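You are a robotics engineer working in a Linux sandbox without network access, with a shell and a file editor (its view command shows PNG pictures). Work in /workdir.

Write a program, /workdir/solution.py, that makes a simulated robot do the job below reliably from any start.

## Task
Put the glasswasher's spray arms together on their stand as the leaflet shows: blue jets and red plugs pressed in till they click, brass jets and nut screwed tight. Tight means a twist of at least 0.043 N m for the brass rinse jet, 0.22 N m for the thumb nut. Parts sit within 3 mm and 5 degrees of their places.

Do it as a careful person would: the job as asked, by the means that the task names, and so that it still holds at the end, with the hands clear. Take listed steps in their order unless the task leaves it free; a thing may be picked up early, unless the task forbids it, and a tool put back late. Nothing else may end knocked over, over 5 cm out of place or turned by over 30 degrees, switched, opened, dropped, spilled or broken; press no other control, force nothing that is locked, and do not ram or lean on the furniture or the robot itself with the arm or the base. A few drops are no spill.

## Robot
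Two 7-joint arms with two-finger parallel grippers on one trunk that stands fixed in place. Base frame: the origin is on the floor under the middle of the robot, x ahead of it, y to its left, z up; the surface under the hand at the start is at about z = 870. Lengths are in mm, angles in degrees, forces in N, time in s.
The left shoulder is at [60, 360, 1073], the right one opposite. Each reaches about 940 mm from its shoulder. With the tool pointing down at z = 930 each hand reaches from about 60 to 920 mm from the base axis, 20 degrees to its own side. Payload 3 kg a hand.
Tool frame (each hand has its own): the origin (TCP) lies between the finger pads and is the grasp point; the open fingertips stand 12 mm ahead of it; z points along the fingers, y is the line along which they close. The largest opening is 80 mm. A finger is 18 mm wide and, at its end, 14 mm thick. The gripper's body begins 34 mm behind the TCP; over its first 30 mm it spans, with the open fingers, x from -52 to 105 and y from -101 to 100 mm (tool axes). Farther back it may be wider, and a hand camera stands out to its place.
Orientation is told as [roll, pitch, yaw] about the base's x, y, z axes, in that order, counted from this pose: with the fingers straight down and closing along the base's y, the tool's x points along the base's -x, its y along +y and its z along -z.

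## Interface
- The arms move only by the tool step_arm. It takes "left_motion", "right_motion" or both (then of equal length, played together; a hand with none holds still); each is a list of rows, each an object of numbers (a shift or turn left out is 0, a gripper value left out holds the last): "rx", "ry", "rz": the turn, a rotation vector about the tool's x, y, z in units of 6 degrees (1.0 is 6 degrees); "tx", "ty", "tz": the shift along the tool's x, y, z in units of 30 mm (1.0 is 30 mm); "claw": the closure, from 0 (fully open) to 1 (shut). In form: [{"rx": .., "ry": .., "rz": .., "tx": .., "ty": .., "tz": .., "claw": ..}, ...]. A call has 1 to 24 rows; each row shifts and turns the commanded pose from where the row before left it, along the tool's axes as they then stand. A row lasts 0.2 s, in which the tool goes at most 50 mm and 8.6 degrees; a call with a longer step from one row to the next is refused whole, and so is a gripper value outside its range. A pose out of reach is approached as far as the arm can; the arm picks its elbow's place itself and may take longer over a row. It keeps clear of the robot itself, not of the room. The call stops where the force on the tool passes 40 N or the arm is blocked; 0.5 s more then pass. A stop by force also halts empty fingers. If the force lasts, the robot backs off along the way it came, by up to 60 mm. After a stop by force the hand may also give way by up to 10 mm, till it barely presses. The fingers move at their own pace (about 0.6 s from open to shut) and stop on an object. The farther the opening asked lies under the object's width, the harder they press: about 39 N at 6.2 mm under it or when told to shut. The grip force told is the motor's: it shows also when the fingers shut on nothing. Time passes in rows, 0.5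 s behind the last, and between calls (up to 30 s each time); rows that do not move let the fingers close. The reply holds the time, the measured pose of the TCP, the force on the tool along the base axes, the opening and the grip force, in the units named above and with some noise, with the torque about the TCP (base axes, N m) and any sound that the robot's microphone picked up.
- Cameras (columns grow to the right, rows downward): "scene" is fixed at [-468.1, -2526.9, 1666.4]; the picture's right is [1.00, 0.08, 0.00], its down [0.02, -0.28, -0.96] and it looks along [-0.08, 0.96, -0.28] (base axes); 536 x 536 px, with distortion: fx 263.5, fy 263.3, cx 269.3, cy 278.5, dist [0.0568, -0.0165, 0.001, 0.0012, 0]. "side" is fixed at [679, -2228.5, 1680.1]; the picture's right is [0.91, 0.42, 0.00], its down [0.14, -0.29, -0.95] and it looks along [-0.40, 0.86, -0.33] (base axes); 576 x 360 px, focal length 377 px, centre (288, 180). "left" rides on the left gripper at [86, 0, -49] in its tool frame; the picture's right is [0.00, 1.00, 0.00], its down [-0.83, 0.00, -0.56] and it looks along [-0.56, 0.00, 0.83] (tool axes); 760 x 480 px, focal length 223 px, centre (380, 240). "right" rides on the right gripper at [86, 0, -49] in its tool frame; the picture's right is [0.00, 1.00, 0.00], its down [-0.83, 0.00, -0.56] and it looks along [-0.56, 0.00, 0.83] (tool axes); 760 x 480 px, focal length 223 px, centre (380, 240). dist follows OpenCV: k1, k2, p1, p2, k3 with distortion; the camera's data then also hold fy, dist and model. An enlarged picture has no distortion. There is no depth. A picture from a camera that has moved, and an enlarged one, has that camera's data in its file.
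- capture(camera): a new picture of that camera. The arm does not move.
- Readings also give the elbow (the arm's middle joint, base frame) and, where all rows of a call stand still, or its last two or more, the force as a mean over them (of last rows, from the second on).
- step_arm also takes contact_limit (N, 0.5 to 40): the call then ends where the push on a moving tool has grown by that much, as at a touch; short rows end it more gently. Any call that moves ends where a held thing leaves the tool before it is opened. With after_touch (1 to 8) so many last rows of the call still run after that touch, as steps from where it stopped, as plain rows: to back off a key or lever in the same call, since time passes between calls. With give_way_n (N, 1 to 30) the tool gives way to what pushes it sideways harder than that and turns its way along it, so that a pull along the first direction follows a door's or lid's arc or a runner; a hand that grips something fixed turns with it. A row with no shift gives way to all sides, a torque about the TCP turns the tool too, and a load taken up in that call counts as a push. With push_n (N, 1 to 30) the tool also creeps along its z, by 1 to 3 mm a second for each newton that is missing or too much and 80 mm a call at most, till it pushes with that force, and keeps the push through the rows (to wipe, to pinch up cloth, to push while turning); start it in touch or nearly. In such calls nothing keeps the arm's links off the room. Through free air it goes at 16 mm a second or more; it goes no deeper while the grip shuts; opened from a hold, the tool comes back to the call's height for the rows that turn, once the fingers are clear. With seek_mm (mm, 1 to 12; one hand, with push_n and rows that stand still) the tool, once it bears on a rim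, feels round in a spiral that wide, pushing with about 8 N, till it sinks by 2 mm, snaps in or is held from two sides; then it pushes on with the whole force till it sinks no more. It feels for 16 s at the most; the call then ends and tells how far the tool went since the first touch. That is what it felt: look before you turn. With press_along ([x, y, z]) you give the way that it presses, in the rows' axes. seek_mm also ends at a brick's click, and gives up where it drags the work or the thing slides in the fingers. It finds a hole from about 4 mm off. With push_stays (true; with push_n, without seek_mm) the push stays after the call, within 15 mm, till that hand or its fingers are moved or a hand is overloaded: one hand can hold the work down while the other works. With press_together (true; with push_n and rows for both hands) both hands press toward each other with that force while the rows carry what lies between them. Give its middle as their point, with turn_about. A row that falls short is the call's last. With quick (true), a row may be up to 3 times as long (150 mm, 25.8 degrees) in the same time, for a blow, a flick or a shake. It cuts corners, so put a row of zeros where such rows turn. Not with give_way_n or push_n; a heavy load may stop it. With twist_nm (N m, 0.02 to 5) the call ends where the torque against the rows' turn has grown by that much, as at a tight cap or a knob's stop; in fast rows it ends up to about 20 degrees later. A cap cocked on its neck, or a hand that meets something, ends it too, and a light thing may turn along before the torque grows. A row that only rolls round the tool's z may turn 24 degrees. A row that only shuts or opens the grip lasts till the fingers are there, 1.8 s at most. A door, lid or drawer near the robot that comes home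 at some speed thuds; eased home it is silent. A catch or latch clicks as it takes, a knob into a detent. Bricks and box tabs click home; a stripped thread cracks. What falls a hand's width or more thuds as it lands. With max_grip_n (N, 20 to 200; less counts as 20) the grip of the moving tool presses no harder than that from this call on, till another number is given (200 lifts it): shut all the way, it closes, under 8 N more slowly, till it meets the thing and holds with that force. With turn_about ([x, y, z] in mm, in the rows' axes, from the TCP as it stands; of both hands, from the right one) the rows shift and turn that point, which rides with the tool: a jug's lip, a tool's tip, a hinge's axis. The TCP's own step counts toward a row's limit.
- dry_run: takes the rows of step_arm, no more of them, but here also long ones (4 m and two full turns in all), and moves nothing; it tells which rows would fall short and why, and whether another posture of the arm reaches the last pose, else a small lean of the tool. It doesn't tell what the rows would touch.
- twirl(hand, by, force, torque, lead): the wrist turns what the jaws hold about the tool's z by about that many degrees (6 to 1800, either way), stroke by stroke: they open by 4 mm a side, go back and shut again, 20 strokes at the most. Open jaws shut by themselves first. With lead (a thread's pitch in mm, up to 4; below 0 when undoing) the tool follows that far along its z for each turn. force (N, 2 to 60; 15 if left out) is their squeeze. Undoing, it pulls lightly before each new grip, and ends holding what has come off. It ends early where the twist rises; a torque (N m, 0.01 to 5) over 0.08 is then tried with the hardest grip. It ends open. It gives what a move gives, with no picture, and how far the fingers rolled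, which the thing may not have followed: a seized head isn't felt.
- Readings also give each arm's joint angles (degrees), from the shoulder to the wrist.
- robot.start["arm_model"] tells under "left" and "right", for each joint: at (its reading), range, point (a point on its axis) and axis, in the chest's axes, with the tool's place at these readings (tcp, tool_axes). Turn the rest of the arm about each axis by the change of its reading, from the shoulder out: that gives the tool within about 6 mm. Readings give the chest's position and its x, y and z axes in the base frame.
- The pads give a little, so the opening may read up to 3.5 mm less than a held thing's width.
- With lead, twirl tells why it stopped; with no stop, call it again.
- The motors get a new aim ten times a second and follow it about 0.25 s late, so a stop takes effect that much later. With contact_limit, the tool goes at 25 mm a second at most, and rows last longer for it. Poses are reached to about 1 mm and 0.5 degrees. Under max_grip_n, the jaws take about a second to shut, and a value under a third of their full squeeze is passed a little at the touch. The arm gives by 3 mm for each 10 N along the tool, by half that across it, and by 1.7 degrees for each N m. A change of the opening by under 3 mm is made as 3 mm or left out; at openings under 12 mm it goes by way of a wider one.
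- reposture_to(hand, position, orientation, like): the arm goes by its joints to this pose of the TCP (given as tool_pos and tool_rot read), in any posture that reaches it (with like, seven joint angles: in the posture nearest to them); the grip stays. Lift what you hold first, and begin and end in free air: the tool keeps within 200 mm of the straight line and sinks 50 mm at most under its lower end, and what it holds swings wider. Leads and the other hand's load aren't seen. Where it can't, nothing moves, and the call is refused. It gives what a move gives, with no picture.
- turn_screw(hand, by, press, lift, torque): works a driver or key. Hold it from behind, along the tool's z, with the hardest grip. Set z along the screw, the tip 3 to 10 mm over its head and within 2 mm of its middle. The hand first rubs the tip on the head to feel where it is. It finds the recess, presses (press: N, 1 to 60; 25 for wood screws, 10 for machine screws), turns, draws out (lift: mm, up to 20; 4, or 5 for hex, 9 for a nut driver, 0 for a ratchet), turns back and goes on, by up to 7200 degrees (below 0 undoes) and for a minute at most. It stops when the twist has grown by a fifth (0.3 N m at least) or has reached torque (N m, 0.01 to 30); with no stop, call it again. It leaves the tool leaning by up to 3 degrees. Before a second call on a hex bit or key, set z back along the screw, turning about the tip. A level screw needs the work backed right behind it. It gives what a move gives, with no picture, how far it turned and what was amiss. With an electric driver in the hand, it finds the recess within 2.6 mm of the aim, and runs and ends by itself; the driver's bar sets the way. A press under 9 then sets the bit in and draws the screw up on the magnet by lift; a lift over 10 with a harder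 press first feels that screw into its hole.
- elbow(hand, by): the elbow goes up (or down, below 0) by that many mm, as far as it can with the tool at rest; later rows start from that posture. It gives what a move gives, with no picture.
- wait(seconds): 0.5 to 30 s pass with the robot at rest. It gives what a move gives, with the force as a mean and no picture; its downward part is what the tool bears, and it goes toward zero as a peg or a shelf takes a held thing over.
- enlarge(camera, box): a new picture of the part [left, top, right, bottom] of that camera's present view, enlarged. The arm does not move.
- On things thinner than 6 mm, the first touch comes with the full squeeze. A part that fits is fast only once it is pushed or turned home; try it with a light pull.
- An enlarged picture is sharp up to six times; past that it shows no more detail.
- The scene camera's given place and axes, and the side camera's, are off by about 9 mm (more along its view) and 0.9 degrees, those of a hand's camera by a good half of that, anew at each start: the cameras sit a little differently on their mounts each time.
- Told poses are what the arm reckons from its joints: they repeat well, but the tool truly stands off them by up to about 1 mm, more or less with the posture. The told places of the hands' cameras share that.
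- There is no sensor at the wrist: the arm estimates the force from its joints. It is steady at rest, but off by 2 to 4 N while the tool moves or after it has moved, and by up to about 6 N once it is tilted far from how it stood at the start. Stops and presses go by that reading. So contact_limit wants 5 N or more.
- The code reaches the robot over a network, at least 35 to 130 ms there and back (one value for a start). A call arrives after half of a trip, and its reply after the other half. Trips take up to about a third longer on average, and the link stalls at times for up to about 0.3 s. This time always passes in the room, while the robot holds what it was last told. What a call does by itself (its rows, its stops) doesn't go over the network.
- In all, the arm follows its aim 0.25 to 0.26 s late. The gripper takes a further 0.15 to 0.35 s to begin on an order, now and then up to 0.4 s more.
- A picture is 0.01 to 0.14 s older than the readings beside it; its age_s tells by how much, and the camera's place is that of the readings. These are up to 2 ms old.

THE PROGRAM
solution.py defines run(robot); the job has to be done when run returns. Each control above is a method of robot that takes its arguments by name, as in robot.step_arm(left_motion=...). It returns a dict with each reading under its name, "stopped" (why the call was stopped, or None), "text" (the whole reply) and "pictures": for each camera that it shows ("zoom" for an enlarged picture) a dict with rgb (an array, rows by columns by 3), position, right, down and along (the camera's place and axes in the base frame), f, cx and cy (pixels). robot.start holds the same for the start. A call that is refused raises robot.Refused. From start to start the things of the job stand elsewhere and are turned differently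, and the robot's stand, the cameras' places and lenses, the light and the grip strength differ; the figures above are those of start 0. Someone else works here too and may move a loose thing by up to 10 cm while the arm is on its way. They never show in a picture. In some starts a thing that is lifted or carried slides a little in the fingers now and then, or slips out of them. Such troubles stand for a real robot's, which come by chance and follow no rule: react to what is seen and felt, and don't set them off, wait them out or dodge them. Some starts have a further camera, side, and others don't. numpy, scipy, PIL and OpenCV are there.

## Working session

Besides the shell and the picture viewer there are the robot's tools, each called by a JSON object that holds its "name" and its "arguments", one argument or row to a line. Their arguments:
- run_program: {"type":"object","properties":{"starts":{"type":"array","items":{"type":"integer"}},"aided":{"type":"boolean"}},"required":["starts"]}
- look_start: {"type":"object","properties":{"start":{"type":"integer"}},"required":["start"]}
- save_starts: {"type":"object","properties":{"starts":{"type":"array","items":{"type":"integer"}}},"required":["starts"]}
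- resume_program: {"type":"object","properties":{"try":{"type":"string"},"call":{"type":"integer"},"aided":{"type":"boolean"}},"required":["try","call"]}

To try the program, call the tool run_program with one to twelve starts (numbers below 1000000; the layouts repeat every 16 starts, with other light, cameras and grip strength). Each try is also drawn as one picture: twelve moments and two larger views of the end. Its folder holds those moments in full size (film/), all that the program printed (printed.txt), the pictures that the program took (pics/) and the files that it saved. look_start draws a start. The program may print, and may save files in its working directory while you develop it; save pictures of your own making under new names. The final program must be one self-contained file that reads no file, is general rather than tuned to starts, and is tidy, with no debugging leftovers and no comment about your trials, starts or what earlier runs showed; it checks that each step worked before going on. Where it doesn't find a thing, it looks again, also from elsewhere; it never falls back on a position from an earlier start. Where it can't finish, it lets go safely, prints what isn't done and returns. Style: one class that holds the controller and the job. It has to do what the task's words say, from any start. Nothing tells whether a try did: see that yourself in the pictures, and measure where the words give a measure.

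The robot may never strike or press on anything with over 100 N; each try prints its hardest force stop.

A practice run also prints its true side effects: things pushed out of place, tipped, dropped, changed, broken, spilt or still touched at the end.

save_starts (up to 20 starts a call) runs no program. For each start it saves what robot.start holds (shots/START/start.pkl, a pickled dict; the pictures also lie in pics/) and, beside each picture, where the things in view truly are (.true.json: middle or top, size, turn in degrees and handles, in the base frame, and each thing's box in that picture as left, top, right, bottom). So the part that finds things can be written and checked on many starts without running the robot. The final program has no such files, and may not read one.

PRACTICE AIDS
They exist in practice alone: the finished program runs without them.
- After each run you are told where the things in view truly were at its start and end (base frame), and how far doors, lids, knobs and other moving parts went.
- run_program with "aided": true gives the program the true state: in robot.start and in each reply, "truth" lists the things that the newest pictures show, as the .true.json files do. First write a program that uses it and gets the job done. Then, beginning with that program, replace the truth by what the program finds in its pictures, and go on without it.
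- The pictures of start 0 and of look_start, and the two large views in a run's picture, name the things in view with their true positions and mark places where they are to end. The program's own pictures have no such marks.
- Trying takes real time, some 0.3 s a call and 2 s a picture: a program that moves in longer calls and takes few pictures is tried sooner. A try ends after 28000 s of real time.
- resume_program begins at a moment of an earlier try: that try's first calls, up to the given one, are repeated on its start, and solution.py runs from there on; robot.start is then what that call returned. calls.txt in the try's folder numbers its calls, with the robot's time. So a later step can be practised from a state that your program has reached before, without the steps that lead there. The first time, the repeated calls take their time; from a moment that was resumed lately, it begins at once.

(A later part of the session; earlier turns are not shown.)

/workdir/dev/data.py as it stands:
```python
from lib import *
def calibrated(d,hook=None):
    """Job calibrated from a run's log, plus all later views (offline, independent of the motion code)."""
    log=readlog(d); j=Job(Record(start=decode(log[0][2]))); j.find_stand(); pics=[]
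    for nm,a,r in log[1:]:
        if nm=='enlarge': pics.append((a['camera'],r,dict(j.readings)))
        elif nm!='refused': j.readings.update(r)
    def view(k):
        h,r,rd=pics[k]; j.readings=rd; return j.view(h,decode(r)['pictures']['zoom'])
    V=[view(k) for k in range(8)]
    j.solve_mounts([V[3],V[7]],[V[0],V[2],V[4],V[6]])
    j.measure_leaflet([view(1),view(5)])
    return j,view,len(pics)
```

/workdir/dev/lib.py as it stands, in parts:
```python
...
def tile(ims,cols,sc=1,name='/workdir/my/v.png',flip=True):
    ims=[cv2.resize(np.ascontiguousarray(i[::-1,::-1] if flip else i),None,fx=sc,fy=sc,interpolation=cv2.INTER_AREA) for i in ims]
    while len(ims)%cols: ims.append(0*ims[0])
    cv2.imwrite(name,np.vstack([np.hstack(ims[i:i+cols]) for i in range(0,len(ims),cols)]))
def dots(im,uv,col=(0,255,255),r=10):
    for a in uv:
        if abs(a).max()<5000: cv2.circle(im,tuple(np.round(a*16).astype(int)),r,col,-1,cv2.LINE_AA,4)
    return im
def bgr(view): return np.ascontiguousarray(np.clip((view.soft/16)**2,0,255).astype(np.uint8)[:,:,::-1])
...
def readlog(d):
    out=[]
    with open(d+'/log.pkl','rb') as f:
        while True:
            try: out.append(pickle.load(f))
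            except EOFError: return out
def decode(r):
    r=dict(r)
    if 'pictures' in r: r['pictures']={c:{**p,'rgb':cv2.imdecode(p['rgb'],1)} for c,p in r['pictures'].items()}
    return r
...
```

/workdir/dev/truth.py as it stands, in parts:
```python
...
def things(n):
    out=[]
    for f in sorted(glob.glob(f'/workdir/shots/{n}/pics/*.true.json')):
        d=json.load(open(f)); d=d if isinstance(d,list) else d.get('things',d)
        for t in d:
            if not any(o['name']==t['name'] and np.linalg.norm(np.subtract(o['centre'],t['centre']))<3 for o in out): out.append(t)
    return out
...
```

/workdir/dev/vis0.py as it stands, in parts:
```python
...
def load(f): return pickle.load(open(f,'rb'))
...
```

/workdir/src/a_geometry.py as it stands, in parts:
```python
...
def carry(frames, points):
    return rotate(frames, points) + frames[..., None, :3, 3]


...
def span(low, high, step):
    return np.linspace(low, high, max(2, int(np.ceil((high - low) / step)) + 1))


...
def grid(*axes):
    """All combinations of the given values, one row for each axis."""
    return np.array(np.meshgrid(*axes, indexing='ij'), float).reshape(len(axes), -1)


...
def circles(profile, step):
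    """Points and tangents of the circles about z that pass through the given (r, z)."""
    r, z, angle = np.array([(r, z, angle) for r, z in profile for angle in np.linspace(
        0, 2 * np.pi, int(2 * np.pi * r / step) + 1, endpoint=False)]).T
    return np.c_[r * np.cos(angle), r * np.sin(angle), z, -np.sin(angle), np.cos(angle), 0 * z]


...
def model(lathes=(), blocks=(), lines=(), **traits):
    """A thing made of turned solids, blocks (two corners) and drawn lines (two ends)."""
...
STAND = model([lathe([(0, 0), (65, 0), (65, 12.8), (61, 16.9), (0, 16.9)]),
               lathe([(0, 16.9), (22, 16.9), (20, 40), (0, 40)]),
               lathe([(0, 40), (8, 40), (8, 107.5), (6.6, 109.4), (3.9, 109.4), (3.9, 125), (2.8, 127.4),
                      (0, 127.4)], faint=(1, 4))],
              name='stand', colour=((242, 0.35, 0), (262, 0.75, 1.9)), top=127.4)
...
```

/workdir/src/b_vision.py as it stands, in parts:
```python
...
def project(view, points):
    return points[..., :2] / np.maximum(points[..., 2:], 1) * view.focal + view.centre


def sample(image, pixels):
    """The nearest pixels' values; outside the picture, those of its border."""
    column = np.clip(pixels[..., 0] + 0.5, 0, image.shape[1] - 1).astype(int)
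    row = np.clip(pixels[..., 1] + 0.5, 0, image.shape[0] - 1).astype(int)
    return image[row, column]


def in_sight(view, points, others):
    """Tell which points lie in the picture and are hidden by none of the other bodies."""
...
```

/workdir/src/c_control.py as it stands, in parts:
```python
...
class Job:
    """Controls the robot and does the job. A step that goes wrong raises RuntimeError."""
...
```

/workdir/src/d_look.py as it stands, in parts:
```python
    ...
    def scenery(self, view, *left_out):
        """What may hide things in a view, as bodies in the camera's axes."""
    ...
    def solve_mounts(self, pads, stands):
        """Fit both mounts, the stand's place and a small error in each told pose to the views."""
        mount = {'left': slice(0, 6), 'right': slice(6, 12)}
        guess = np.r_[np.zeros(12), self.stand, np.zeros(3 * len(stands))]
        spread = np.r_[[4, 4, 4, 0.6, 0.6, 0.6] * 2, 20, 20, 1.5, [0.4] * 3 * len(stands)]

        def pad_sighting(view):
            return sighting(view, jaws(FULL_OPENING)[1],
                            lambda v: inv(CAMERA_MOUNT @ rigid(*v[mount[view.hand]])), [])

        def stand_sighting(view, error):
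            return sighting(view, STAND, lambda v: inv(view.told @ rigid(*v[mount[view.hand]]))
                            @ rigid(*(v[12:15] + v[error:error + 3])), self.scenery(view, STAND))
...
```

{"name": "run_program", "arguments": {
  "starts": [4,5,6,7,8,9,10,11,12,13,14,15]
}}

```text
start 4: the program ran to its end; ended at 44 s after 48 calls; force stops 0; side effects: none; picture: runs/019_start4/film.png
truly, at the start (base frame, mm): thrust ring middle [710.0, -150.0, 891.0], turned -90.0 degrees; wide wash arm middle [840.0, 155.0, 889.0], turned -90.0 degrees; spacer sleeve middle [710.0, -215.0, 889.0], turned -90.0 degrees; narrow rinse arm middle [840.0, -205.0, 887.0], turned -90.0 degrees; spindle washer middle [710.0, -275.0, 888.0], turned -90.0 degrees; push-in jet middle [621.0, 165.0, 885.0], turned 105.0 degrees; push-in jet middle [650.0, 188.0, 886.0], turned 157.0 degrees; push-in jet middle [724.0, 68.0, 885.0], turned -111.0 degrees; push-in jet middle [685.0, 173.0, 885.0], turned 143.0 degrees; push-in jet middle [714.0, 332.0, 885.0], turned 137.0 degrees; push-in jet middle [791.0, 68.0, 885.0], turned 139.0 degrees; flush plug middle [715.0, 275.0, 889.0], turned -90.0 degrees; flush plug middle [770.0, 275.0, 889.0], turned -90.0 degrees; brass rinse jet middle [781.0, -161.0, 886.0], turned 24.0 degrees; brass rinse jet middle [908.0, -188.0, 877.0], turned -13.0 degrees; brass rinse jet middle [665.0, -254.0, 885.0], turned 0.0 degrees
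truly, at the end (base frame, mm): thrust ring middle [710.0, -150.0, 891.0], turned -90.0 degrees; wide wash arm middle [840.0, 155.0, 889.0], turned -90.0 degrees; spacer sleeve middle [710.0, -215.0, 889.0], turned -90.0 degrees; narrow rinse arm middle [840.0, -205.0, 887.0], turned -90.0 degrees; spindle washer middle [710.0, -275.0, 888.0], turned -90.0 degrees; push-in jet middle [621.0, 165.0, 885.0], turned 105.0 degrees; push-in jet middle [650.0, 188.0, 886.0], turned 157.0 degrees; push-in jet middle [724.0, 68.0, 885.0], turned -111.0 degrees; push-in jet middle [685.0, 173.0, 885.0], turned 143.0 degrees; push-in jet middle [714.0, 332.0, 885.0], turned 137.0 degrees; push-in jet middle [791.0, 68.0, 885.0], turned 139.0 degrees; flush plug middle [715.0, 275.0, 889.0], turned -90.0 degrees; flush plug middle [770.0, 275.0, 889.0], turned -90.0 degrees; brass rinse jet middle [908.0, -188.0, 877.0], turned -13.0 degrees; brass rinse jet middle [665.0, -254.0, 885.0], turned 0.0 degrees; brass rinse jet middle [742.0, -406.0, 877.0], turned -70.0 degrees
[705.83 -31.56 878.  ]
[705.2  -24.65 878.16] [208.   0.  -8.] [-124.  420.] 22.2
43.6

start 5: the program ran to its end; ended at 43 s after 48 calls; force stops 0; side effects: none; picture: runs/019_start5/film.png
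truly, at the start (base frame, mm): thrust ring middle [710.0, -100.0, 891.0], turned -90.0 degrees; wide wash arm middle [840.0, 205.0, 889.0], turned -90.0 degrees; spacer sleeve middle [710.0, -165.0, 889.0], turned -90.0 degrees; narrow rinse arm middle [846.0, -180.0, 887.0], turned -94.0 degrees; spindle washer middle [710.0, -225.0, 888.0], turned -90.0 degrees; push-in jet middle [668.0, 215.0, 885.0], turned 62.0 degrees; push-in jet middle [659.0, 164.0, 885.0], turned -99.0 degrees; push-in jet middle [794.0, 123.0, 885.0], turned 57.0 degrees; push-in jet middle [649.0, 280.0, 885.0], turned -169.0 degrees; push-in jet middle [673.0, 127.0, 885.0], turned -88.0 degrees; push-in jet middle [753.0, 114.0, 885.0], turned 81.0 degrees; flush plug middle [715.0, 325.0, 889.0], turned -90.0 degrees; flush plug middle [770.0, 325.0, 889.0], turned -90.0 degrees; brass rinse jet middle [797.0, -195.0, 885.0], turned 114.0 degrees; brass rinse jet middle [841.0, 25.0, 885.0], turned 52.0 degrees; brass rinse jet middle [641.0, -177.0, 885.0], turned 172.0 degrees
truly, at the end (base frame, mm): thrust ring middle [710.0, -100.0, 891.0], turned -90.0 degrees; wide wash arm middle [840.0, 205.0, 889.0], turned -90.0 degrees; spacer sleeve middle [710.0, -165.0, 889.0], turned -90.0 degrees; narrow rinse arm middle [846.0, -180.0, 887.0], turned -94.0 degrees; spindle washer middle [710.0, -225.0, 888.0], turned -90.0 degrees; push-in jet middle [668.0, 215.0, 885.0], turned 62.0 degrees; push-in jet middle [659.0, 164.0, 885.0], turned -99.0 degrees; push-in jet middle [794.0, 123.0, 885.0], turned 57.0 degrees; push-in jet middle [649.0, 280.0, 885.0], turned -169.0 degrees; push-in jet middle [673.0, 127.0, 885.0], turned -88.0 degrees; push-in jet middle [753.0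, 114.0, 885.0], turned 81.0 degrees; flush plug middle [715.0, 325.0, 889.0], turned -90.0 degrees; flush plug middle [770.0, 325.0, 889.0], turned -90.0 degrees; brass rinse jet middle [797.0, -195.0, 885.0], turned 114.0 degrees; brass rinse jet middle [841.0, 25.0, 885.0], turned 52.0 degrees; brass rinse jet middle [641.0, -177.0, 885.0], turned 172.0 degrees
[696.82  28.06 878.  ]
[704.13  25.65 877.05] [216.   0.  -8.] [-175.  420.] 22.3
42.9

start 6: the program ran to its end; ended at 42 s after 48 calls; force stops 0; side effects: none; picture: runs/019_start6/film.png
truly, at the start (base frame, mm): thrust ring middle [610.0, 0.0, 891.0], turned -90.0 degrees; wide wash arm middle [740.0, 305.0, 889.0], turned -90.0 degrees; spacer sleeve middle [617.0, -71.0, 889.0], turned -163.0 degrees; narrow rinse arm middle [740.0, -55.0, 887.0], turned -90.0 degrees; spindle washer middle [610.0, -125.0, 888.0], turned -90.0 degrees; push-in jet middle [556.0, 398.0, 885.0], turned -178.0 degrees; push-in jet middle [520.0, 263.0, 886.0], turned 84.0 degrees; push-in jet middle [695.0, 208.0, 885.0], turned -174.0 degrees; push-in jet middle [563.0, 228.0, 885.0], turned -169.0 degrees; push-in jet middle [551.0, 280.0, 885.0], turned 155.0 degrees; push-in jet middle [670.0, 290.0, 891.0], turned -90.0 degrees; flush plug middle [615.0, 425.0, 889.0], turned -90.0 degrees; flush plug middle [670.0, 425.0, 889.0], turned -90.0 degrees; brass rinse jet middle [650.0, -3.0, 885.0], turned -152.0 degrees; brass rinse jet middle [811.0, -72.0, 877.0], turned 59.0 degrees; brass rinse jet middle [648.0, -129.0, 885.0], turned 102.0 degrees
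truly, at the end (base frame, mm): thrust ring middle [610.0, 0.0, 891.0], turned -90.0 degrees; wide wash arm middle [740.0, 305.0, 889.0], turned -90.0 degrees; spacer sleeve middle [617.0, -71.0, 889.0], turned -163.0 degrees; narrow rinse arm middle [740.0, -55.0, 887.0], turned -90.0 degrees; spindle washer middle [610.0, -125.0, 888.0], turned -90.0 degrees; push-in jet middle [556.0, 398.0, 885.0], turned -178.0 degrees; push-in jet middle [520.0, 263.0, 886.0], turned 84.0 degrees; push-in jet middle [695.0, 208.0, 885.0], turned -174.0 degrees; push-in jet middle [563.0, 228.0, 885.0], turned -169.0 degrees; push-in jet middle [551.0, 280.0, 885.0], turned 155.0 degrees; push-in jet middle [670.0, 290.0, 891.0], turned -90.0 degrees; flush plug middle [615.0, 425.0, 889.0], turned -90.0 degrees; flush plug middle [670.0, 425.0, 889.0], turned -90.0 degrees; brass rinse jet middle [650.0, -3.0, 885.0], turned -152.0 degrees; brass rinse jet middle [811.0, -72.0, 877.0], turned 59.0 degrees; brass rinse jet middle [648.0, -129.0, 885.0], turned 102.0 degrees
[605.57 125.06 878.  ]
[604.87 123.74 877.88] [196.   0.  -8.] [-169.  420.] 21.7
41.6

start 7: the program ran to its end; ended at 42 s after 48 calls; force stops 0; side effects: none; picture: runs/019_start7/film.png
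truly, at the start (base frame, mm): thrust ring middle [660.0, -250.0, 891.0], turned -90.0 degrees; wide wash arm middle [803.0, 78.0, 889.0], turned -88.0 degrees; spacer sleeve middle [733.0, -236.0, 889.0], turned 0.0 degrees; narrow rinse arm middle [790.0, -305.0, 887.0], turned -90.0 degrees; spindle washer middle [660.0, -375.0, 888.0], turned -90.0 degrees; push-in jet middle [600.0, 128.0, 886.0], turned 166.0 degrees; push-in jet middle [600.0, -20.0, 885.0], turned -173.0 degrees; push-in jet middle [744.0, -27.0, 886.0], turned -20.0 degrees; push-in jet middle [675.0, 230.0, 885.0], turned -28.0 degrees; push-in jet middle [610.0, 176.0, 885.0], turned 172.0 degrees; push-in jet middle [659.0, 11.0, 886.0], turned -135.0 degrees; flush plug middle [665.0, 175.0, 889.0], turned -90.0 degrees; flush plug middle [720.0, 175.0, 889.0], turned -90.0 degrees; brass rinse jet middle [870.0, -303.0, 877.0], turned 179.0 degrees; brass rinse jet middle [690.0, -313.0, 887.0], turned -180.0 degrees; brass rinse jet middle [592.0, -305.0, 885.0], turned 57.0 degrees
truly, at the end (base frame, mm): thrust ring middle [660.0, -250.0, 891.0], turned -90.0 degrees; wide wash arm middle [803.0, 78.0, 889.0], turned -88.0 degrees; spacer sleeve middle [733.0, -236.0, 889.0], turned 0.0 degrees; narrow rinse arm middle [790.0, -305.0, 887.0], turned -90.0 degrees; spindle washer middle [660.0, -375.0, 888.0], turned -90.0 degrees; push-in jet middle [600.0, 128.0, 886.0], turned 166.0 degrees; push-in jet middle [600.0, -20.0, 885.0], turned -173.0 degrees; push-in jet middle [744.0, -27.0, 886.0], turned -20.0 degrees; push-in jet middle [675.0, 230.0, 885.0], turned -28.0 degrees; push-in jet middle [610.0, 176.0, 885.0], turned 172.0 degrees; push-in jet middle [659.0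, 11.0, 886.0], turned -135.0 degrees; flush plug middle [665.0, 175.0, 889.0], turned -90.0 degrees; flush plug middle [720.0, 175.0, 889.0], turned -90.0 degrees; brass rinse jet middle [870.0, -303.0, 877.0], turned 179.0 degrees; brass rinse jet middle [690.0, -313.0, 887.0], turned -180.0 degrees; brass rinse jet middle [592.0, -305.0, 885.0], turned 57.0 degrees
[ 658.68 -117.98  877.99]
[ 654.77 -124.96  878.12] [220.   0.  -8.] [-142.  420.] 21.4
41.8

start 8: the program ran to its end; ended at 45 s after 48 calls; force stops 0; side effects: none; picture: runs/019_start8/film.png
truly, at the start (base frame, mm): thrust ring middle [710.0, -250.0, 891.0], turned -90.0 degrees; wide wash arm middle [840.0, 55.0, 889.0], turned -90.0 degrees; spacer sleeve middle [861.0, -131.0, 889.0], turned 101.0 degrees; narrow rinse arm middle [840.0, -305.0, 887.0], turned -90.0 degrees; spindle washer middle [710.0, -375.0, 888.0], turned -90.0 degrees; push-in jet middle [635.0, 71.0, 885.0], turned 147.0 degrees; push-in jet middle [651.0, 29.0, 885.0], turned 147.0 degrees; push-in jet middle [795.0, -27.0, 885.0], turned 175.0 degrees; push-in jet middle [633.0, 133.0, 885.0], turned -109.0 degrees; push-in jet middle [665.0, 158.0, 885.0], turned -139.0 degrees; push-in jet middle [793.0, -93.0, 885.0], turned 149.0 degrees; flush plug middle [715.0, 175.0, 889.0], turned -90.0 degrees; flush plug middle [770.0, 175.0, 889.0], turned -90.0 degrees; brass rinse jet middle [900.0, -299.0, 877.0], turned -97.0 degrees; brass rinse jet middle [935.0, -312.0, 877.0], turned -127.0 degrees; brass rinse jet middle [628.0, -302.0, 885.0], turned -65.0 degrees
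truly, at the end (base frame, mm): thrust ring middle [710.0, -250.0, 891.0], turned -90.0 degrees; wide wash arm middle [840.0, 55.0, 889.0], turned -90.0 degrees; spacer sleeve middle [861.0, -131.0, 889.0], turned 101.0 degrees; narrow rinse arm middle [840.0, -305.0, 887.0], turned -90.0 degrees; spindle washer middle [710.0, -375.0, 888.0], turned -90.0 degrees; push-in jet middle [635.0, 71.0, 885.0], turned 147.0 degrees; push-in jet middle [651.0, 29.0, 885.0], turned 147.0 degrees; push-in jet middle [795.0, -27.0, 885.0], turned 175.0 degrees; push-in jet middle [633.0, 133.0, 885.0], turned -109.0 degrees; push-in jet middle [665.0, 158.0, 885.0], turned -139.0 degrees; push-in jet middle [793.0, -93.0, 885.0], turned 149.0 degrees; flush plug middle [715.0, 175.0, 889.0], turned -90.0 degrees; flush plug middle [770.0, 175.0, 889.0], turned -90.0 degrees; brass rinse jet middle [900.0, -299.0, 877.0], turned -97.0 degrees; brass rinse jet middle [935.0, -312.0, 877.0], turned -127.0 degrees; brass rinse jet middle [628.0, -302.0, 885.0], turned -65.0 degrees
[ 708.55 -126.51  878.  ]
[ 705.48 -125.73  878.48] [202.   0.  -8.] [-160.  420.] 21.9
44.0

start 9: the program ran to its end; ended at 44 s after 48 calls; force stops 0; side effects: none; picture: runs/019_start9/film.png
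truly, at the start (base frame, mm): thrust ring middle [610.0, -150.0, 891.0], turned -90.0 degrees; wide wash arm middle [740.0, 155.0, 889.0], turned -90.0 degrees; spacer sleeve middle [797.0, -264.0, 885.0], turned 157.0 degrees; narrow rinse arm middle [740.0, -205.0, 887.0], turned -90.0 degrees; spindle washer middle [610.0, -275.0, 888.0], turned -90.0 degrees; push-in jet middle [609.0, 322.0, 885.0], turned -144.0 degrees; push-in jet middle [626.0, 375.0, 877.0], turned 25.0 degrees; push-in jet middle [687.0, 91.0, 886.0], turned 116.0 degrees; push-in jet middle [579.0, 247.0, 885.0], turned 155.0 degrees; push-in jet middle [559.0, 81.0, 885.0], turned 166.0 degrees; push-in jet middle [636.0, 152.0, 885.0], turned 161.0 degrees; flush plug middle [615.0, 275.0, 889.0], turned -90.0 degrees; flush plug middle [670.0, 275.0, 889.0], turned -90.0 degrees; brass rinse jet middle [811.0, -27.0, 877.0], turned -66.0 degrees; brass rinse jet middle [626.0, -224.0, 885.0], turned 77.0 degrees; brass rinse jet middle [565.0, -244.0, 885.0], turned 116.0 degrees
truly, at the end (base frame, mm): thrust ring middle [610.0, -150.0, 891.0], turned -90.0 degrees; wide wash arm middle [740.0, 155.0, 889.0], turned -90.0 degrees; spacer sleeve middle [797.0, -264.0, 885.0], turned 157.0 degrees; narrow rinse arm middle [740.0, -205.0, 887.0], turned -90.0 degrees; spindle washer middle [610.0, -275.0, 888.0], turned -90.0 degrees; push-in jet middle [609.0, 322.0, 885.0], turned -144.0 degrees; push-in jet middle [626.0, 375.0, 877.0], turned 25.0 degrees; push-in jet middle [687.0, 91.0, 886.0], turned 116.0 degrees; push-in jet middle [579.0, 247.0, 885.0], turned 155.0 degrees; push-in jet middle [559.0, 81.0, 885.0], turned 166.0 degrees; push-in jet middle [636.0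, 152.0, 885.0], turned 161.0 degrees; flush plug middle [615.0, 275.0, 889.0], turned -90.0 degrees; flush plug middle [670.0, 275.0, 889.0], turned -90.0 degrees; brass rinse jet middle [811.0, -27.0, 877.0], turned -66.0 degrees; brass rinse jet middle [626.0, -224.0, 885.0], turned 77.0 degrees; brass rinse jet middle [565.0, -244.0, 885.0], turned 116.0 degrees
[600.71 -22.8  878.  ]
[604.78 -25.7  878.07] [216.   0.  -8.] [-49. 420.] 21.7
43.5

start 10: the program ran to its end; ended at 48 s after 48 calls; force stops 0; side effects: none; picture: runs/019_start10/film.png
truly, at the start (base frame, mm): thrust ring middle [710.0, -200.0, 891.0], turned -90.0 degrees; wide wash arm middle [842.0, 148.0, 889.0], turned 84.0 degrees; spacer sleeve middle [710.0, -265.0, 889.0], turned -90.0 degrees; narrow rinse arm middle [840.0, -255.0, 887.0], turned -90.0 degrees; spindle washer middle [710.0, -325.0, 888.0], turned -90.0 degrees; push-in jet middle [641.0, 115.0, 885.0], turned 120.0 degrees; push-in jet middle [664.0, 149.0, 886.0], turned -100.0 degrees; push-in jet middle [692.0, 19.0, 885.0], turned 107.0 degrees; push-in jet middle [627.0, 188.0, 886.0], turned -165.0 degrees; push-in jet middle [649.0, 63.0, 886.0], turned -88.0 degrees; push-in jet middle [808.0, 49.0, 885.0], turned 131.0 degrees; flush plug middle [715.0, 225.0, 889.0], turned -90.0 degrees; flush plug middle [770.0, 225.0, 889.0], turned -90.0 degrees; brass rinse jet middle [793.0, -190.0, 885.0], turned 135.0 degrees; brass rinse jet middle [876.0, -291.0, 886.0], turned 179.0 degrees; brass rinse jet middle [570.0, -276.0, 878.0], turned -129.0 degrees
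truly, at the end (base frame, mm): thrust ring middle [710.0, -200.0, 891.0], turned -90.0 degrees; wide wash arm middle [842.0, 148.0, 889.0], turned 84.0 degrees; spacer sleeve middle [710.0, -265.0, 889.0], turned -90.0 degrees; narrow rinse arm middle [840.0, -255.0, 887.0], turned -90.0 degrees; spindle washer middle [710.0, -325.0, 888.0], turned -90.0 degrees; push-in jet middle [641.0, 115.0, 885.0], turned 120.0 degrees; push-in jet middle [664.0, 149.0, 886.0], turned -100.0 degrees; push-in jet middle [692.0, 19.0, 885.0], turned 107.0 degrees; push-in jet middle [627.0, 188.0, 886.0], turned -165.0 degrees; push-in jet middle [649.0, 63.0, 886.0], turned -88.0 degrees; push-in jet middle [808.0, 49.0, 885.0], turned 131.0 degrees; flush plug middle [715.0, 225.0, 889.0], turned -90.0 degrees; flush plug middle [770.0, 225.0, 889.0], turned -90.0 degrees; brass rinse jet middle [793.0, -190.0, 885.0], turned 135.0 degrees; brass rinse jet middle [876.0, -291.0, 886.0], turned 179.0 degrees; brass rinse jet middle [570.0, -276.0, 878.0], turned -129.0 degrees
[710.66 -73.91 878.  ]
[705.14 -74.46 878.08] [198.   0.  -8.] [-88. 420.] 24.0
46.9

start 11: the program ran to its end; ended at 42 s after 48 calls; force stops 0; side effects: none; picture: runs/019_start11/film.png
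truly, at the start (base frame, mm): thrust ring middle [660.0, -200.0, 891.0], turned -90.0 degrees; wide wash arm middle [790.0, 105.0, 889.0], turned -90.0 degrees; spacer sleeve middle [634.0, -255.0, 889.0], turned -160.0 degrees; narrow rinse arm middle [790.0, -255.0, 887.0], turned -90.0 degrees; spindle washer middle [660.0, -325.0, 888.0], turned -90.0 degrees; push-in jet middle [595.0, 41.0, 885.0], turned 147.0 degrees; push-in jet middle [744.0, 150.0, 885.0], turned 128.0 degrees; push-in jet middle [702.0, 50.0, 885.0], turned 104.0 degrees; push-in jet middle [637.0, 34.0, 885.0], turned -18.0 degrees; push-in jet middle [590.0, 106.0, 885.0], turned -179.0 degrees; push-in jet middle [720.0, 90.0, 891.0], turned -90.0 degrees; flush plug middle [665.0, 225.0, 889.0], turned -90.0 degrees; flush plug middle [720.0, 225.0, 889.0], turned -90.0 degrees; brass rinse jet middle [749.0, -240.0, 885.0], turned 90.0 degrees; brass rinse jet middle [719.0, -171.0, 885.0], turned 100.0 degrees; brass rinse jet middle [625.0, -319.0, 885.0], turned 104.0 degrees
truly, at the end (base frame, mm): thrust ring middle [660.0, -200.0, 891.0], turned -90.0 degrees; wide wash arm middle [790.0, 105.0, 889.0], turned -90.0 degrees; spacer sleeve middle [634.0, -255.0, 889.0], turned -160.0 degrees; narrow rinse arm middle [790.0, -255.0, 887.0], turned -90.0 degrees; spindle washer middle [660.0, -325.0, 888.0], turned -90.0 degrees; push-in jet middle [595.0, 41.0, 885.0], turned 147.0 degrees; push-in jet middle [744.0, 150.0, 885.0], turned 128.0 degrees; push-in jet middle [702.0, 50.0, 885.0], turned 104.0 degrees; push-in jet middle [637.0, 34.0, 885.0], turned -18.0 degrees; push-in jet middle [590.0, 106.0, 885.0], turned -179.0 degrees; push-in jet middle [720.0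, 90.0, 891.0], turned -90.0 degrees; flush plug middle [665.0, 225.0, 889.0], turned -90.0 degrees; flush plug middle [720.0, 225.0, 889.0], turned -90.0 degrees; brass rinse jet middle [749.0, -240.0, 885.0], turned 90.0 degrees; brass rinse jet middle [719.0, -171.0, 885.0], turned 100.0 degrees; brass rinse jet middle [625.0, -319.0, 885.0], turned 104.0 degrees
[655.74 -75.2  878.  ]
[655.18 -74.66 877.86] [216.   0.  -8.] [-133.  420.] 21.1
41.3

start 12: the program ran to its end; ended at 42 s after 48 calls; force stops 0; side effects: none; picture: runs/019_start12/film.png
truly, at the start (base frame, mm): thrust ring middle [610.0, -100.0, 891.0], turned -90.0 degrees; wide wash arm middle [756.0, 184.0, 889.0], turned -93.0 degrees; spacer sleeve middle [800.0, -174.0, 881.0], turned 28.0 degrees; narrow rinse arm middle [740.0, -155.0, 887.0], turned -90.0 degrees; spindle washer middle [610.0, -225.0, 888.0], turned -90.0 degrees; push-in jet middle [557.0, 267.0, 886.0], turned 97.0 degrees; push-in jet middle [541.0, 317.0, 885.0], turned -124.0 degrees; push-in jet middle [640.0, 153.0, 885.0], turned 115.0 degrees; push-in jet middle [576.0, 193.0, 885.0], turned 101.0 degrees; push-in jet middle [582.0, 161.0, 885.0], turned 115.0 degrees; push-in jet middle [679.0, 164.0, 886.0], turned 125.0 degrees; flush plug middle [615.0, 325.0, 889.0], turned -90.0 degrees; flush plug middle [670.0, 325.0, 889.0], turned -90.0 degrees; brass rinse jet middle [781.0, -9.0, 885.0], turned -95.0 degrees; brass rinse jet middle [685.0, -93.0, 885.0], turned 159.0 degrees; brass rinse jet middle [520.0, -249.0, 886.0], turned -173.0 degrees
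truly, at the end (base frame, mm): thrust ring middle [610.0, -100.0, 891.0], turned -90.0 degrees; wide wash arm middle [756.0, 184.0, 889.0], turned -93.0 degrees; spacer sleeve middle [800.0, -174.0, 881.0], turned 28.0 degrees; narrow rinse arm middle [740.0, -155.0, 887.0], turned -90.0 degrees; spindle washer middle [610.0, -225.0, 888.0], turned -90.0 degrees; push-in jet middle [557.0, 267.0, 886.0], turned 97.0 degrees; push-in jet middle [541.0, 317.0, 885.0], turned -124.0 degrees; push-in jet middle [640.0, 153.0, 885.0], turned 115.0 degrees; push-in jet middle [576.0, 193.0, 885.0], turned 101.0 degrees; push-in jet middle [582.0, 161.0, 885.0], turned 115.0 degrees; push-in jet middle [679.0, 164.0, 886.0], turned 125.0 degrees; flush plug middle [615.0, 325.0, 889.0], turned -90.0 degrees; flush plug middle [670.0, 325.0, 889.0], turned -90.0 degrees; brass rinse jet middle [781.0, -9.0, 885.0], turned -95.0 degrees; brass rinse jet middle [685.0, -93.0, 885.0], turned 159.0 degrees; brass rinse jet middle [520.0, -249.0, 886.0], turned -173.0 degrees
[600.56  28.47 878.  ]
[605.4   24.07 878.59] [206.   0.  -8.] [-130.  420.] 21.1
41.9

start 13: the program ran to its end; ended at 42 s after 48 calls; force stops 0; side effects: none; picture: runs/019_start13/film.png
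truly, at the start (base frame, mm): thrust ring middle [610.0, -100.0, 891.0], turned -90.0 degrees; wide wash arm middle [740.0, 205.0, 889.0], turned -90.0 degrees; spacer sleeve middle [610.0, -165.0, 889.0], turned -90.0 degrees; narrow rinse arm middle [740.0, -155.0, 887.0], turned -90.0 degrees; spindle washer middle [610.0, -225.0, 888.0], turned -90.0 degrees; push-in jet middle [553.0, 289.0, 885.0], turned 146.0 degrees; push-in jet middle [632.0, 397.0, 877.0], turned 125.0 degrees; push-in jet middle [644.0, 175.0, 885.0], turned 24.0 degrees; push-in jet middle [545.0, 188.0, 885.0], turned 174.0 degrees; push-in jet middle [571.0, 227.0, 885.0], turned -165.0 degrees; push-in jet middle [684.0, 147.0, 885.0], turned -179.0 degrees; flush plug middle [615.0, 325.0, 889.0], turned -90.0 degrees; flush plug middle [670.0, 325.0, 889.0], turned -90.0 degrees; brass rinse jet middle [828.0, -170.0, 877.0], turned -55.0 degrees; brass rinse jet middle [683.0, -97.0, 885.0], turned -120.0 degrees; brass rinse jet middle [670.0, -220.0, 891.0], turned -90.0 degrees
truly, at the end (base frame, mm): thrust ring middle [610.0, -100.0, 891.0], turned -90.0 degrees; wide wash arm middle [740.0, 205.0, 889.0], turned -90.0 degrees; spacer sleeve middle [610.0, -165.0, 889.0], turned -90.0 degrees; narrow rinse arm middle [740.0, -155.0, 887.0], turned -90.0 degrees; spindle washer middle [610.0, -225.0, 888.0], turned -90.0 degrees; push-in jet middle [553.0, 289.0, 885.0], turned 146.0 degrees; push-in jet middle [632.0, 397.0, 877.0], turned 125.0 degrees; push-in jet middle [644.0, 175.0, 885.0], turned 24.0 degrees; push-in jet middle [545.0, 188.0, 885.0], turned 174.0 degrees; push-in jet middle [571.0, 227.0, 885.0], turned -165.0 degrees; push-in jet middle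 [684.0, 147.0, 885.0], turned -179.0 degrees; flush plug middle [615.0, 325.0, 889.0], turned -90.0 degrees; flush plug middle [670.0, 325.0, 889.0], turned -90.0 degrees; brass rinse jet middle [828.0, -170.0, 877.0], turned -55.0 degrees; brass rinse jet middle [683.0, -97.0, 885.0], turned -120.0 degrees; brass rinse jet middle [670.0, -220.0, 891.0], turned -90.0 degrees
[600.    23.94 878.  ]
[605.58  25.04 877.68] [196.   0.  -8.] [-151.  420.] 21.2
41.4

start 14: the program ran to its end; ended at 42 s after 48 calls; force stops 0; side effects: none; picture: runs/019_start14/film.png
truly, at the start (base frame, mm): thrust ring middle [610.0, -250.0, 891.0], turned -90.0 degrees; wide wash arm middle [740.0, 55.0, 889.0], turned -90.0 degrees; spacer sleeve middle [698.0, -330.0, 889.0], turned 174.0 degrees; narrow rinse arm middle [740.0, -305.0, 887.0], turned -90.0 degrees; spindle washer middle [610.0, -375.0, 888.0], turned -90.0 degrees; push-in jet middle [590.0, -16.0, 885.0], turned -88.0 degrees; push-in jet middle [519.0, 81.0, 885.0], turned -148.0 degrees; push-in jet middle [672.0, -1.0, 885.0], turned -111.0 degrees; push-in jet middle [670.0, 120.0, 891.0], turned -90.0 degrees; push-in jet middle [499.0, 131.0, 877.0], turned 163.0 degrees; push-in jet middle [670.0, 40.0, 891.0], turned -90.0 degrees; flush plug middle [615.0, 175.0, 889.0], turned -90.0 degrees; flush plug middle [670.0, 175.0, 889.0], turned -90.0 degrees; brass rinse jet middle [646.0, -272.0, 885.0], turned -114.0 degrees; brass rinse jet middle [796.0, -345.0, 877.0], turned 72.0 degrees; brass rinse jet middle [697.0, -393.0, 885.0], turned -130.0 degrees
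truly, at the end (base frame, mm): thrust ring middle [610.0, -250.0, 891.0], turned -90.0 degrees; wide wash arm middle [740.0, 55.0, 889.0], turned -90.0 degrees; spacer sleeve middle [698.0, -330.0, 889.0], turned 174.0 degrees; narrow rinse arm middle [740.0, -305.0, 887.0], turned -90.0 degrees; spindle washer middle [610.0, -375.0, 888.0], turned -90.0 degrees; push-in jet middle [590.0, -16.0, 885.0], turned -88.0 degrees; push-in jet middle [519.0, 81.0, 885.0], turned -148.0 degrees; push-in jet middle [672.0, -1.0, 885.0], turned -111.0 degrees; push-in jet middle [670.0, 120.0, 891.0], turned -90.0 degrees; push-in jet middle [499.0, 131.0, 877.0], turned 163.0 degrees; push-in jet middle [670.0, 40.0, 891.0], turned -90.0 degrees; flush plug middle [615.0, 175.0, 889.0], turned -90.0 degrees; flush plug middle [670.0, 175.0, 889.0], turned -90.0 degrees; brass rinse jet middle [646.0, -272.0, 885.0], turned -114.0 degrees; brass rinse jet middle [796.0, -345.0, 877.0], turned 72.0 degrees; brass rinse jet middle [697.0, -393.0, 885.0], turned -130.0 degrees
[ 596.9  -128.99  878.  ]
[ 604.91 -124.98  876.4 ] [220.   0.  -8.] [-154.  420.] 20.6
41.6

start 15: the program ran to its end; ended at 44 s after 48 calls; force stops 0; side effects: none; picture: runs/019_start15/film.png
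truly, at the start (base frame, mm): thrust ring middle [710.0, -250.0, 891.0], turned -90.0 degrees; wide wash arm middle [840.0, 55.0, 889.0], turned -90.0 degrees; spacer sleeve middle [744.0, -332.0, 889.0], turned -173.0 degrees; narrow rinse arm middle [840.0, -305.0, 887.0], turned -90.0 degrees; spindle washer middle [710.0, -375.0, 888.0], turned -90.0 degrees; push-in jet middle [677.0, -24.0, 885.0], turned -77.0 degrees; push-in jet middle [722.0, 250.0, 877.0], turned -82.0 degrees; push-in jet middle [687.0, 49.0, 885.0], turned 129.0 degrees; push-in jet middle [794.0, 58.0, 885.0], turned -119.0 degrees; push-in jet middle [642.0, 38.0, 885.0], turned 124.0 degrees; push-in jet middle [766.0, -29.0, 885.0], turned 171.0 degrees; flush plug middle [715.0, 175.0, 889.0], turned -90.0 degrees; flush plug middle [770.0, 175.0, 889.0], turned -90.0 degrees; brass rinse jet middle [846.0, -124.0, 885.0], turned 6.0 degrees; brass rinse jet middle [907.0, -354.0, 877.0], turned -133.0 degrees; brass rinse jet middle [636.0, -267.0, 885.0], turned -143.0 degrees
truly, at the end (base frame, mm): thrust ring middle [710.0, -250.0, 891.0], turned -90.0 degrees; wide wash arm middle [840.0, 55.0, 889.0], turned -90.0 degrees; spacer sleeve middle [744.0, -332.0, 889.0], turned -173.0 degrees; narrow rinse arm middle [840.0, -305.0, 887.0], turned -90.0 degrees; spindle washer middle [710.0, -375.0, 888.0], turned -90.0 degrees; push-in jet middle [677.0, -24.0, 885.0], turned -77.0 degrees; push-in jet middle [722.0, 250.0, 877.0], turned -82.0 degrees; push-in jet middle [687.0, 49.0, 885.0], turned 129.0 degrees; push-in jet middle [794.0, 58.0, 885.0], turned -119.0 degrees; push-in jet middle [642.0, 38.0, 885.0], turned 124.0 degrees; push-in jet middle [766.0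, -29.0, 885.0], turned 171.0 degrees; flush plug middle [715.0, 175.0, 889.0], turned -90.0 degrees; flush plug middle [770.0, 175.0, 889.0], turned -90.0 degrees; brass rinse jet middle [846.0, -124.0, 885.0], turned 6.0 degrees; brass rinse jet middle [907.0, -354.0, 877.0], turned -133.0 degrees; brass rinse jet middle [636.0, -267.0, 885.0], turned -143.0 degrees
[ 705.2  -125.11  878.  ]
[ 705.98 -124.8   878.15] [216.   0.  -8.] [-178.  420.] 22.1
43.8
```

```bash
cd /workdir && sed -i 's/20, 20, 1.5, \[0.4\]/20, 20, 0.5, [0.4]/' src/d_look.py && cat > dev/cache.py <<'EOF'
from data import *
# calibrate once per start, keep the results
out={}
for n in range(16):
    d=f'/workdir/runs/018_start{n}' if n<4 else f'/workdir/runs/019_start{n}'
    j,view,N=calibrated(d)
    out[n]=dict(dir=d,mounts=j.mounts,stand=j.stand,leaflet=j.leaflet)
    print(n,j.stand,N,j.leaflet.frame[:3,3]-j.stand,j.leaflet.model.blocks[0,:,1])
pickle.dump(out,open('/workdir/my/cal.pkl','wb'))
EOF
cat >> dev/data.py <<'EOF'
def cached(n):
    c=pickle.load(open('/workdir/my/cal.pkl','rb'))[n]; log=readlog(c['dir']); j=Job(Record(start=decode(log[0][2]))); pics=[]
    j.mounts=c['mounts']; j.stand=j.bench=c['stand']; j.leaflet=c['leaflet']
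    for nm,a,r in log[1:]:
        if nm=='enlarge': pics.append((a['camera'],r,dict(j.readings)))
        elif nm!='refused': j.readings.update(r)
    def view(k):
        h,r,rd=pics[k]; j.readings=rd; return j.view(h,decode(r)['pictures']['zoom'])
    return j,view,len(pics)
EOF
cd dev && python cache.py && cat > t10.py <<'EOF'
from data import *
ims=[]
for n in range(16):
    j,view,N=cached(n)
    v=view(5); lo,hi=j.leaflet.model.blocks[0]
    P=np.vstack([grid([0],span(lo[1],hi[1],6),[0]).T,grid([0],[lo[1]],span(0,300,6)).T]); ims.append(dots(bgr(v),project(v,carry(v.room@j.leaflet.frame,P)),r=30))
tile(ims,4,.6)
EOF
python t10.py
```

```text
0 [705.07  24.68 878.19] 24 [196.   0.  -8.] [-160.  420.]
1 [655.64 -75.33 877.9 ] 24 [210.   0.  -8.] [-136.  420.]
2 [655.66 -24.56 878.25] 24 [210.   0.  -8.] [-163.  420.]
3 [704.74 -75.16 877.89] 24 [208.   0.  -8.] [-148.  420.]
4 [705.21 -24.65 878.13] 24 [208.   0.  -8.] [-124.  420.]
5 [704.12  25.66 877.24] 24 [216.   0.  -8.] [-169.  420.]
6 [604.86 123.74 877.9 ] 24 [196.   0.  -8.] [-169.  420.]
7 [ 654.77 -124.97  878.09] 24 [220.   0.  -8.] [-142.  420.]
8 [ 705.5  -125.73  878.38] 24 [202.   0.  -8.] [-160.  420.]
9 [604.78 -25.71 878.07] 24 [216.   0.  -8.] [-49. 420.]
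10 [705.15 -74.46 878.07] 24 [198.   0.  -8.] [-88. 420.]
11 [655.17 -74.66 877.89] 24 [216.   0.  -8.] [-133.  420.]
12 [605.42  24.07 878.46] 24 [206.   0.  -8.] [-130.  420.]
13 [605.57  25.04 877.74] 24 [196.   0.  -8.] [-151.  420.]
14 [ 604.88 -124.97  876.8 ] 24 [218.   0.  -8.] [-157.  420.]
15 [ 705.99 -124.81  878.12] 24 [216.   0.  -8.] [-178.  420.]
```

View /workdir/my/v.png

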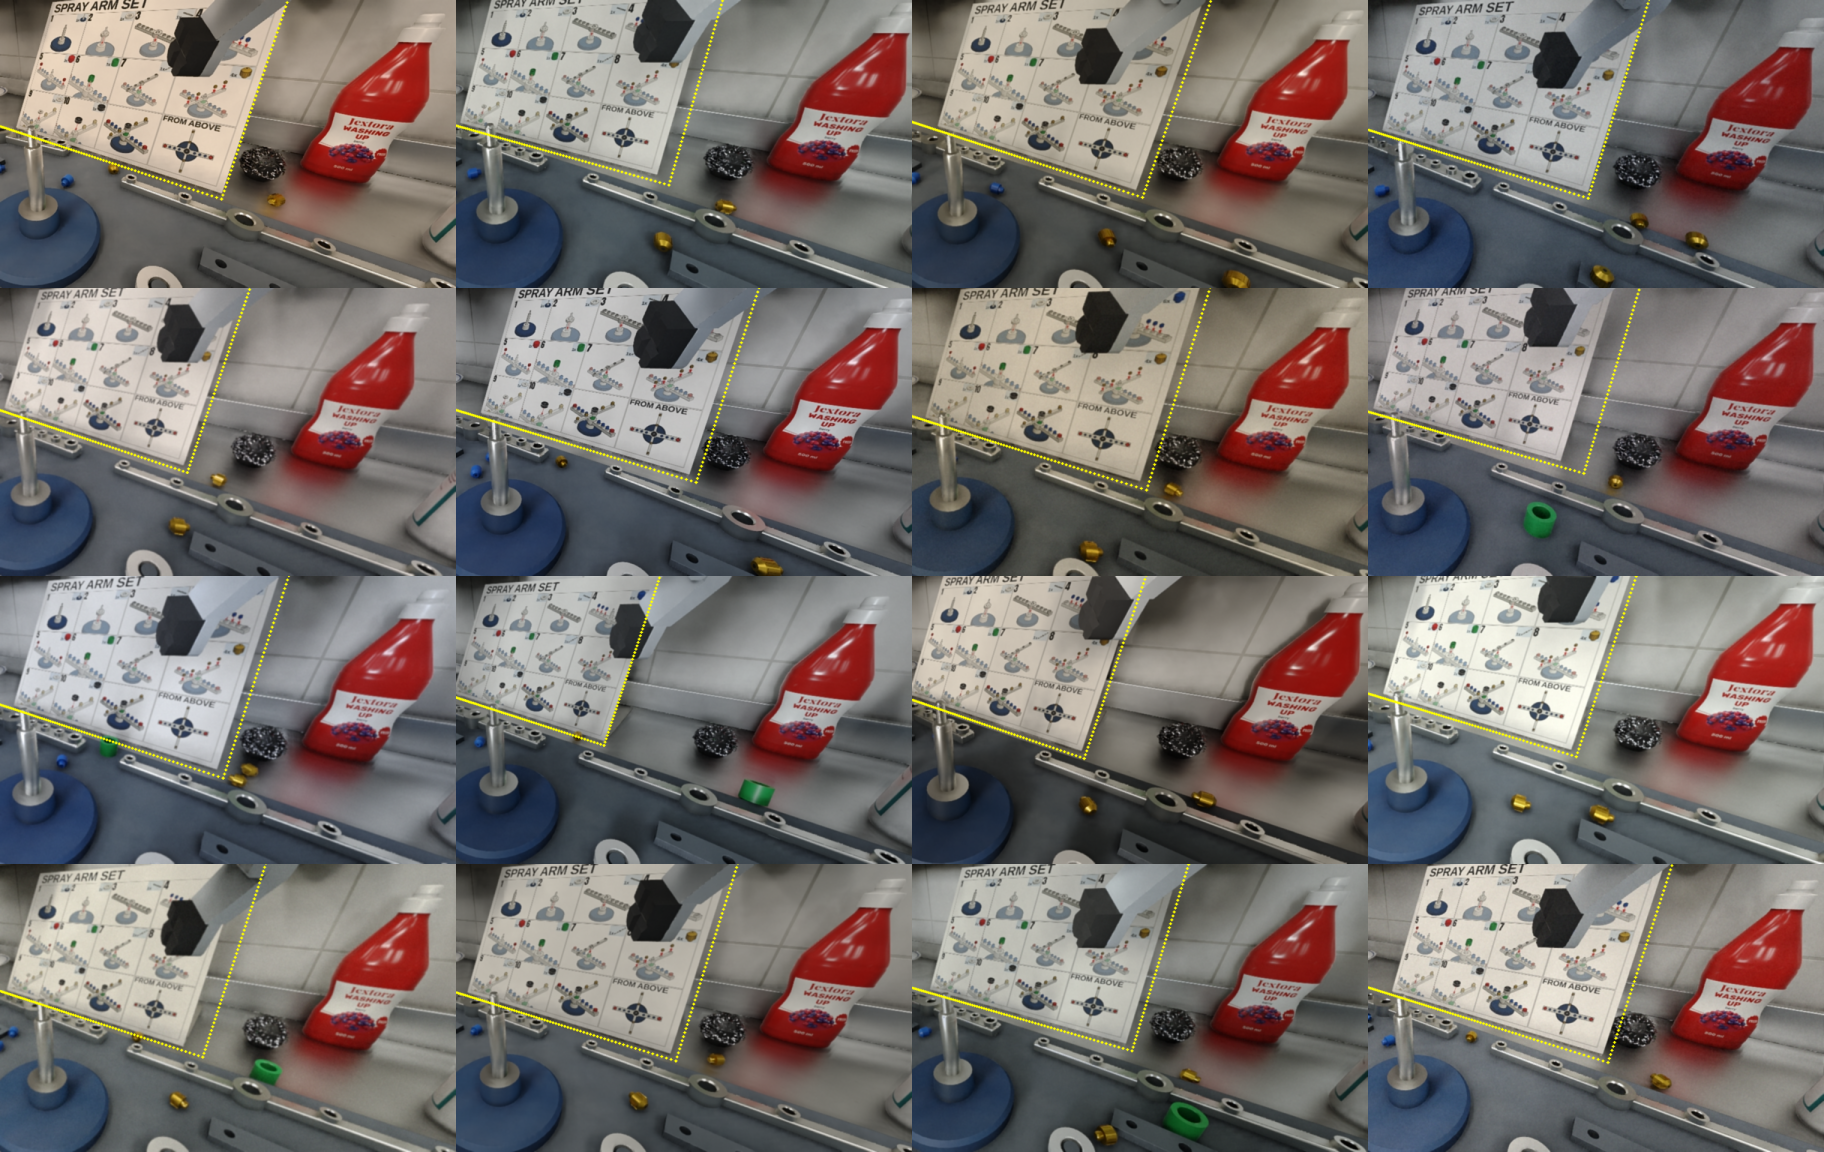

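```bash
cd /workdir/dev && cat > t11.py <<'EOF'
from data import *
from truth import things
acc={}
for n in range(16):
    j,view,N=cached(n); T=things(n); row={}
    for k in (8,9,10,11,16,17,18,19):
        v=view(k)
        for t in T+[dict(name='boar',centre=list(j.stand+[-70,y,0]),size=[10]) for y in(-340,100)]+[dict(name='tabl',centre=list(j.stand+[-130,y,-8]),size=[10]) for y in(-340,0,340)]+[dict(name='stan',centre=list(j.stand+[-45,y,17]),size=[10]) for y in(0,)]:
            k4=t['name'][:4]
            if k4 in('wide','narr'): continue
            c=np.array(t['centre'],float)
            if k4=='thru': P=circles([(13,4)],2)[:,:3]+c
            elif k4=='spin': P=circles([(10,1.5)],2)[:,:3]+c
            elif k4=='spac': P=circles([(11.5,11),(12,0)],2)[:,:3]+c
            else: P=grid(*[(-3,-1,1,3)]*3).T+c
            P=carry(v.room,P)
            if in_sight(v,P,j.scenery(v,STAND) if k4=='stan' else j.scenery(v)).all(): row.setdefault(k4,[]).append(sample(v.hsv,project(v,P)))
    for k4,a in row.items(): acc.setdefault(k4,[]).append(np.percentile(np.vstack(a),[10,50,90],axis=0))
for k4,a in acc.items():
    a=np.array(a); print(k4,len(a),'lo',a[:,0].min(0),'med range',a[:,1].min(0),a[:,1].max(0),'hi',a[:,2].max(0))
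EOF
python t11.py
```

```text
spac 16 lo [151.12   0.37   0.56] med range [162.39   0.64   1.35] [170.73   0.73   2.09] hi [171.95   0.84   2.2 ]
spin 16 lo [54.95  0.04  0.96] med range [64.44  0.04  1.12] [100.01   0.12   1.53] hi [104.25   0.14   1.62]
bras 16 lo [65.14  0.15  0.67] med range [69.18  0.76  1.31] [74.65  0.86  2.2 ] hi [83.05  0.93  4.09]
boar 16 lo [52.29  0.03  0.31] med range [232.73   0.05   1.09] [254.96   0.17   1.48] hi [259.13   0.21   1.69]
tabl 16 lo [6.46 0.   1.72] med range [26.58  0.01  1.91] [300.29   0.05   2.91] hi [354.93   0.06   3.3 ]
thru 16 lo [8.99 0.   2.26] med range [48.89  0.01  2.34] [315.82   0.06   3.11] hi [325.82   0.08   3.23]
push 16 lo [244.23   0.54   1.32] med range [246.34   0.72   1.82] [249.3    0.81   2.64] hi [252.22   0.86   2.92]
stan 16 lo [244.03   0.43   1.  ] med range [245.56   0.47   1.09] [249.91   0.55   1.55] hi [251.3    0.57   1.74]
flus 16 lo [30.92  0.76  1.82] med range [31.19  0.78  1.92] [33.34  0.84  2.64] hi [33.75  0.85  2.71]
```

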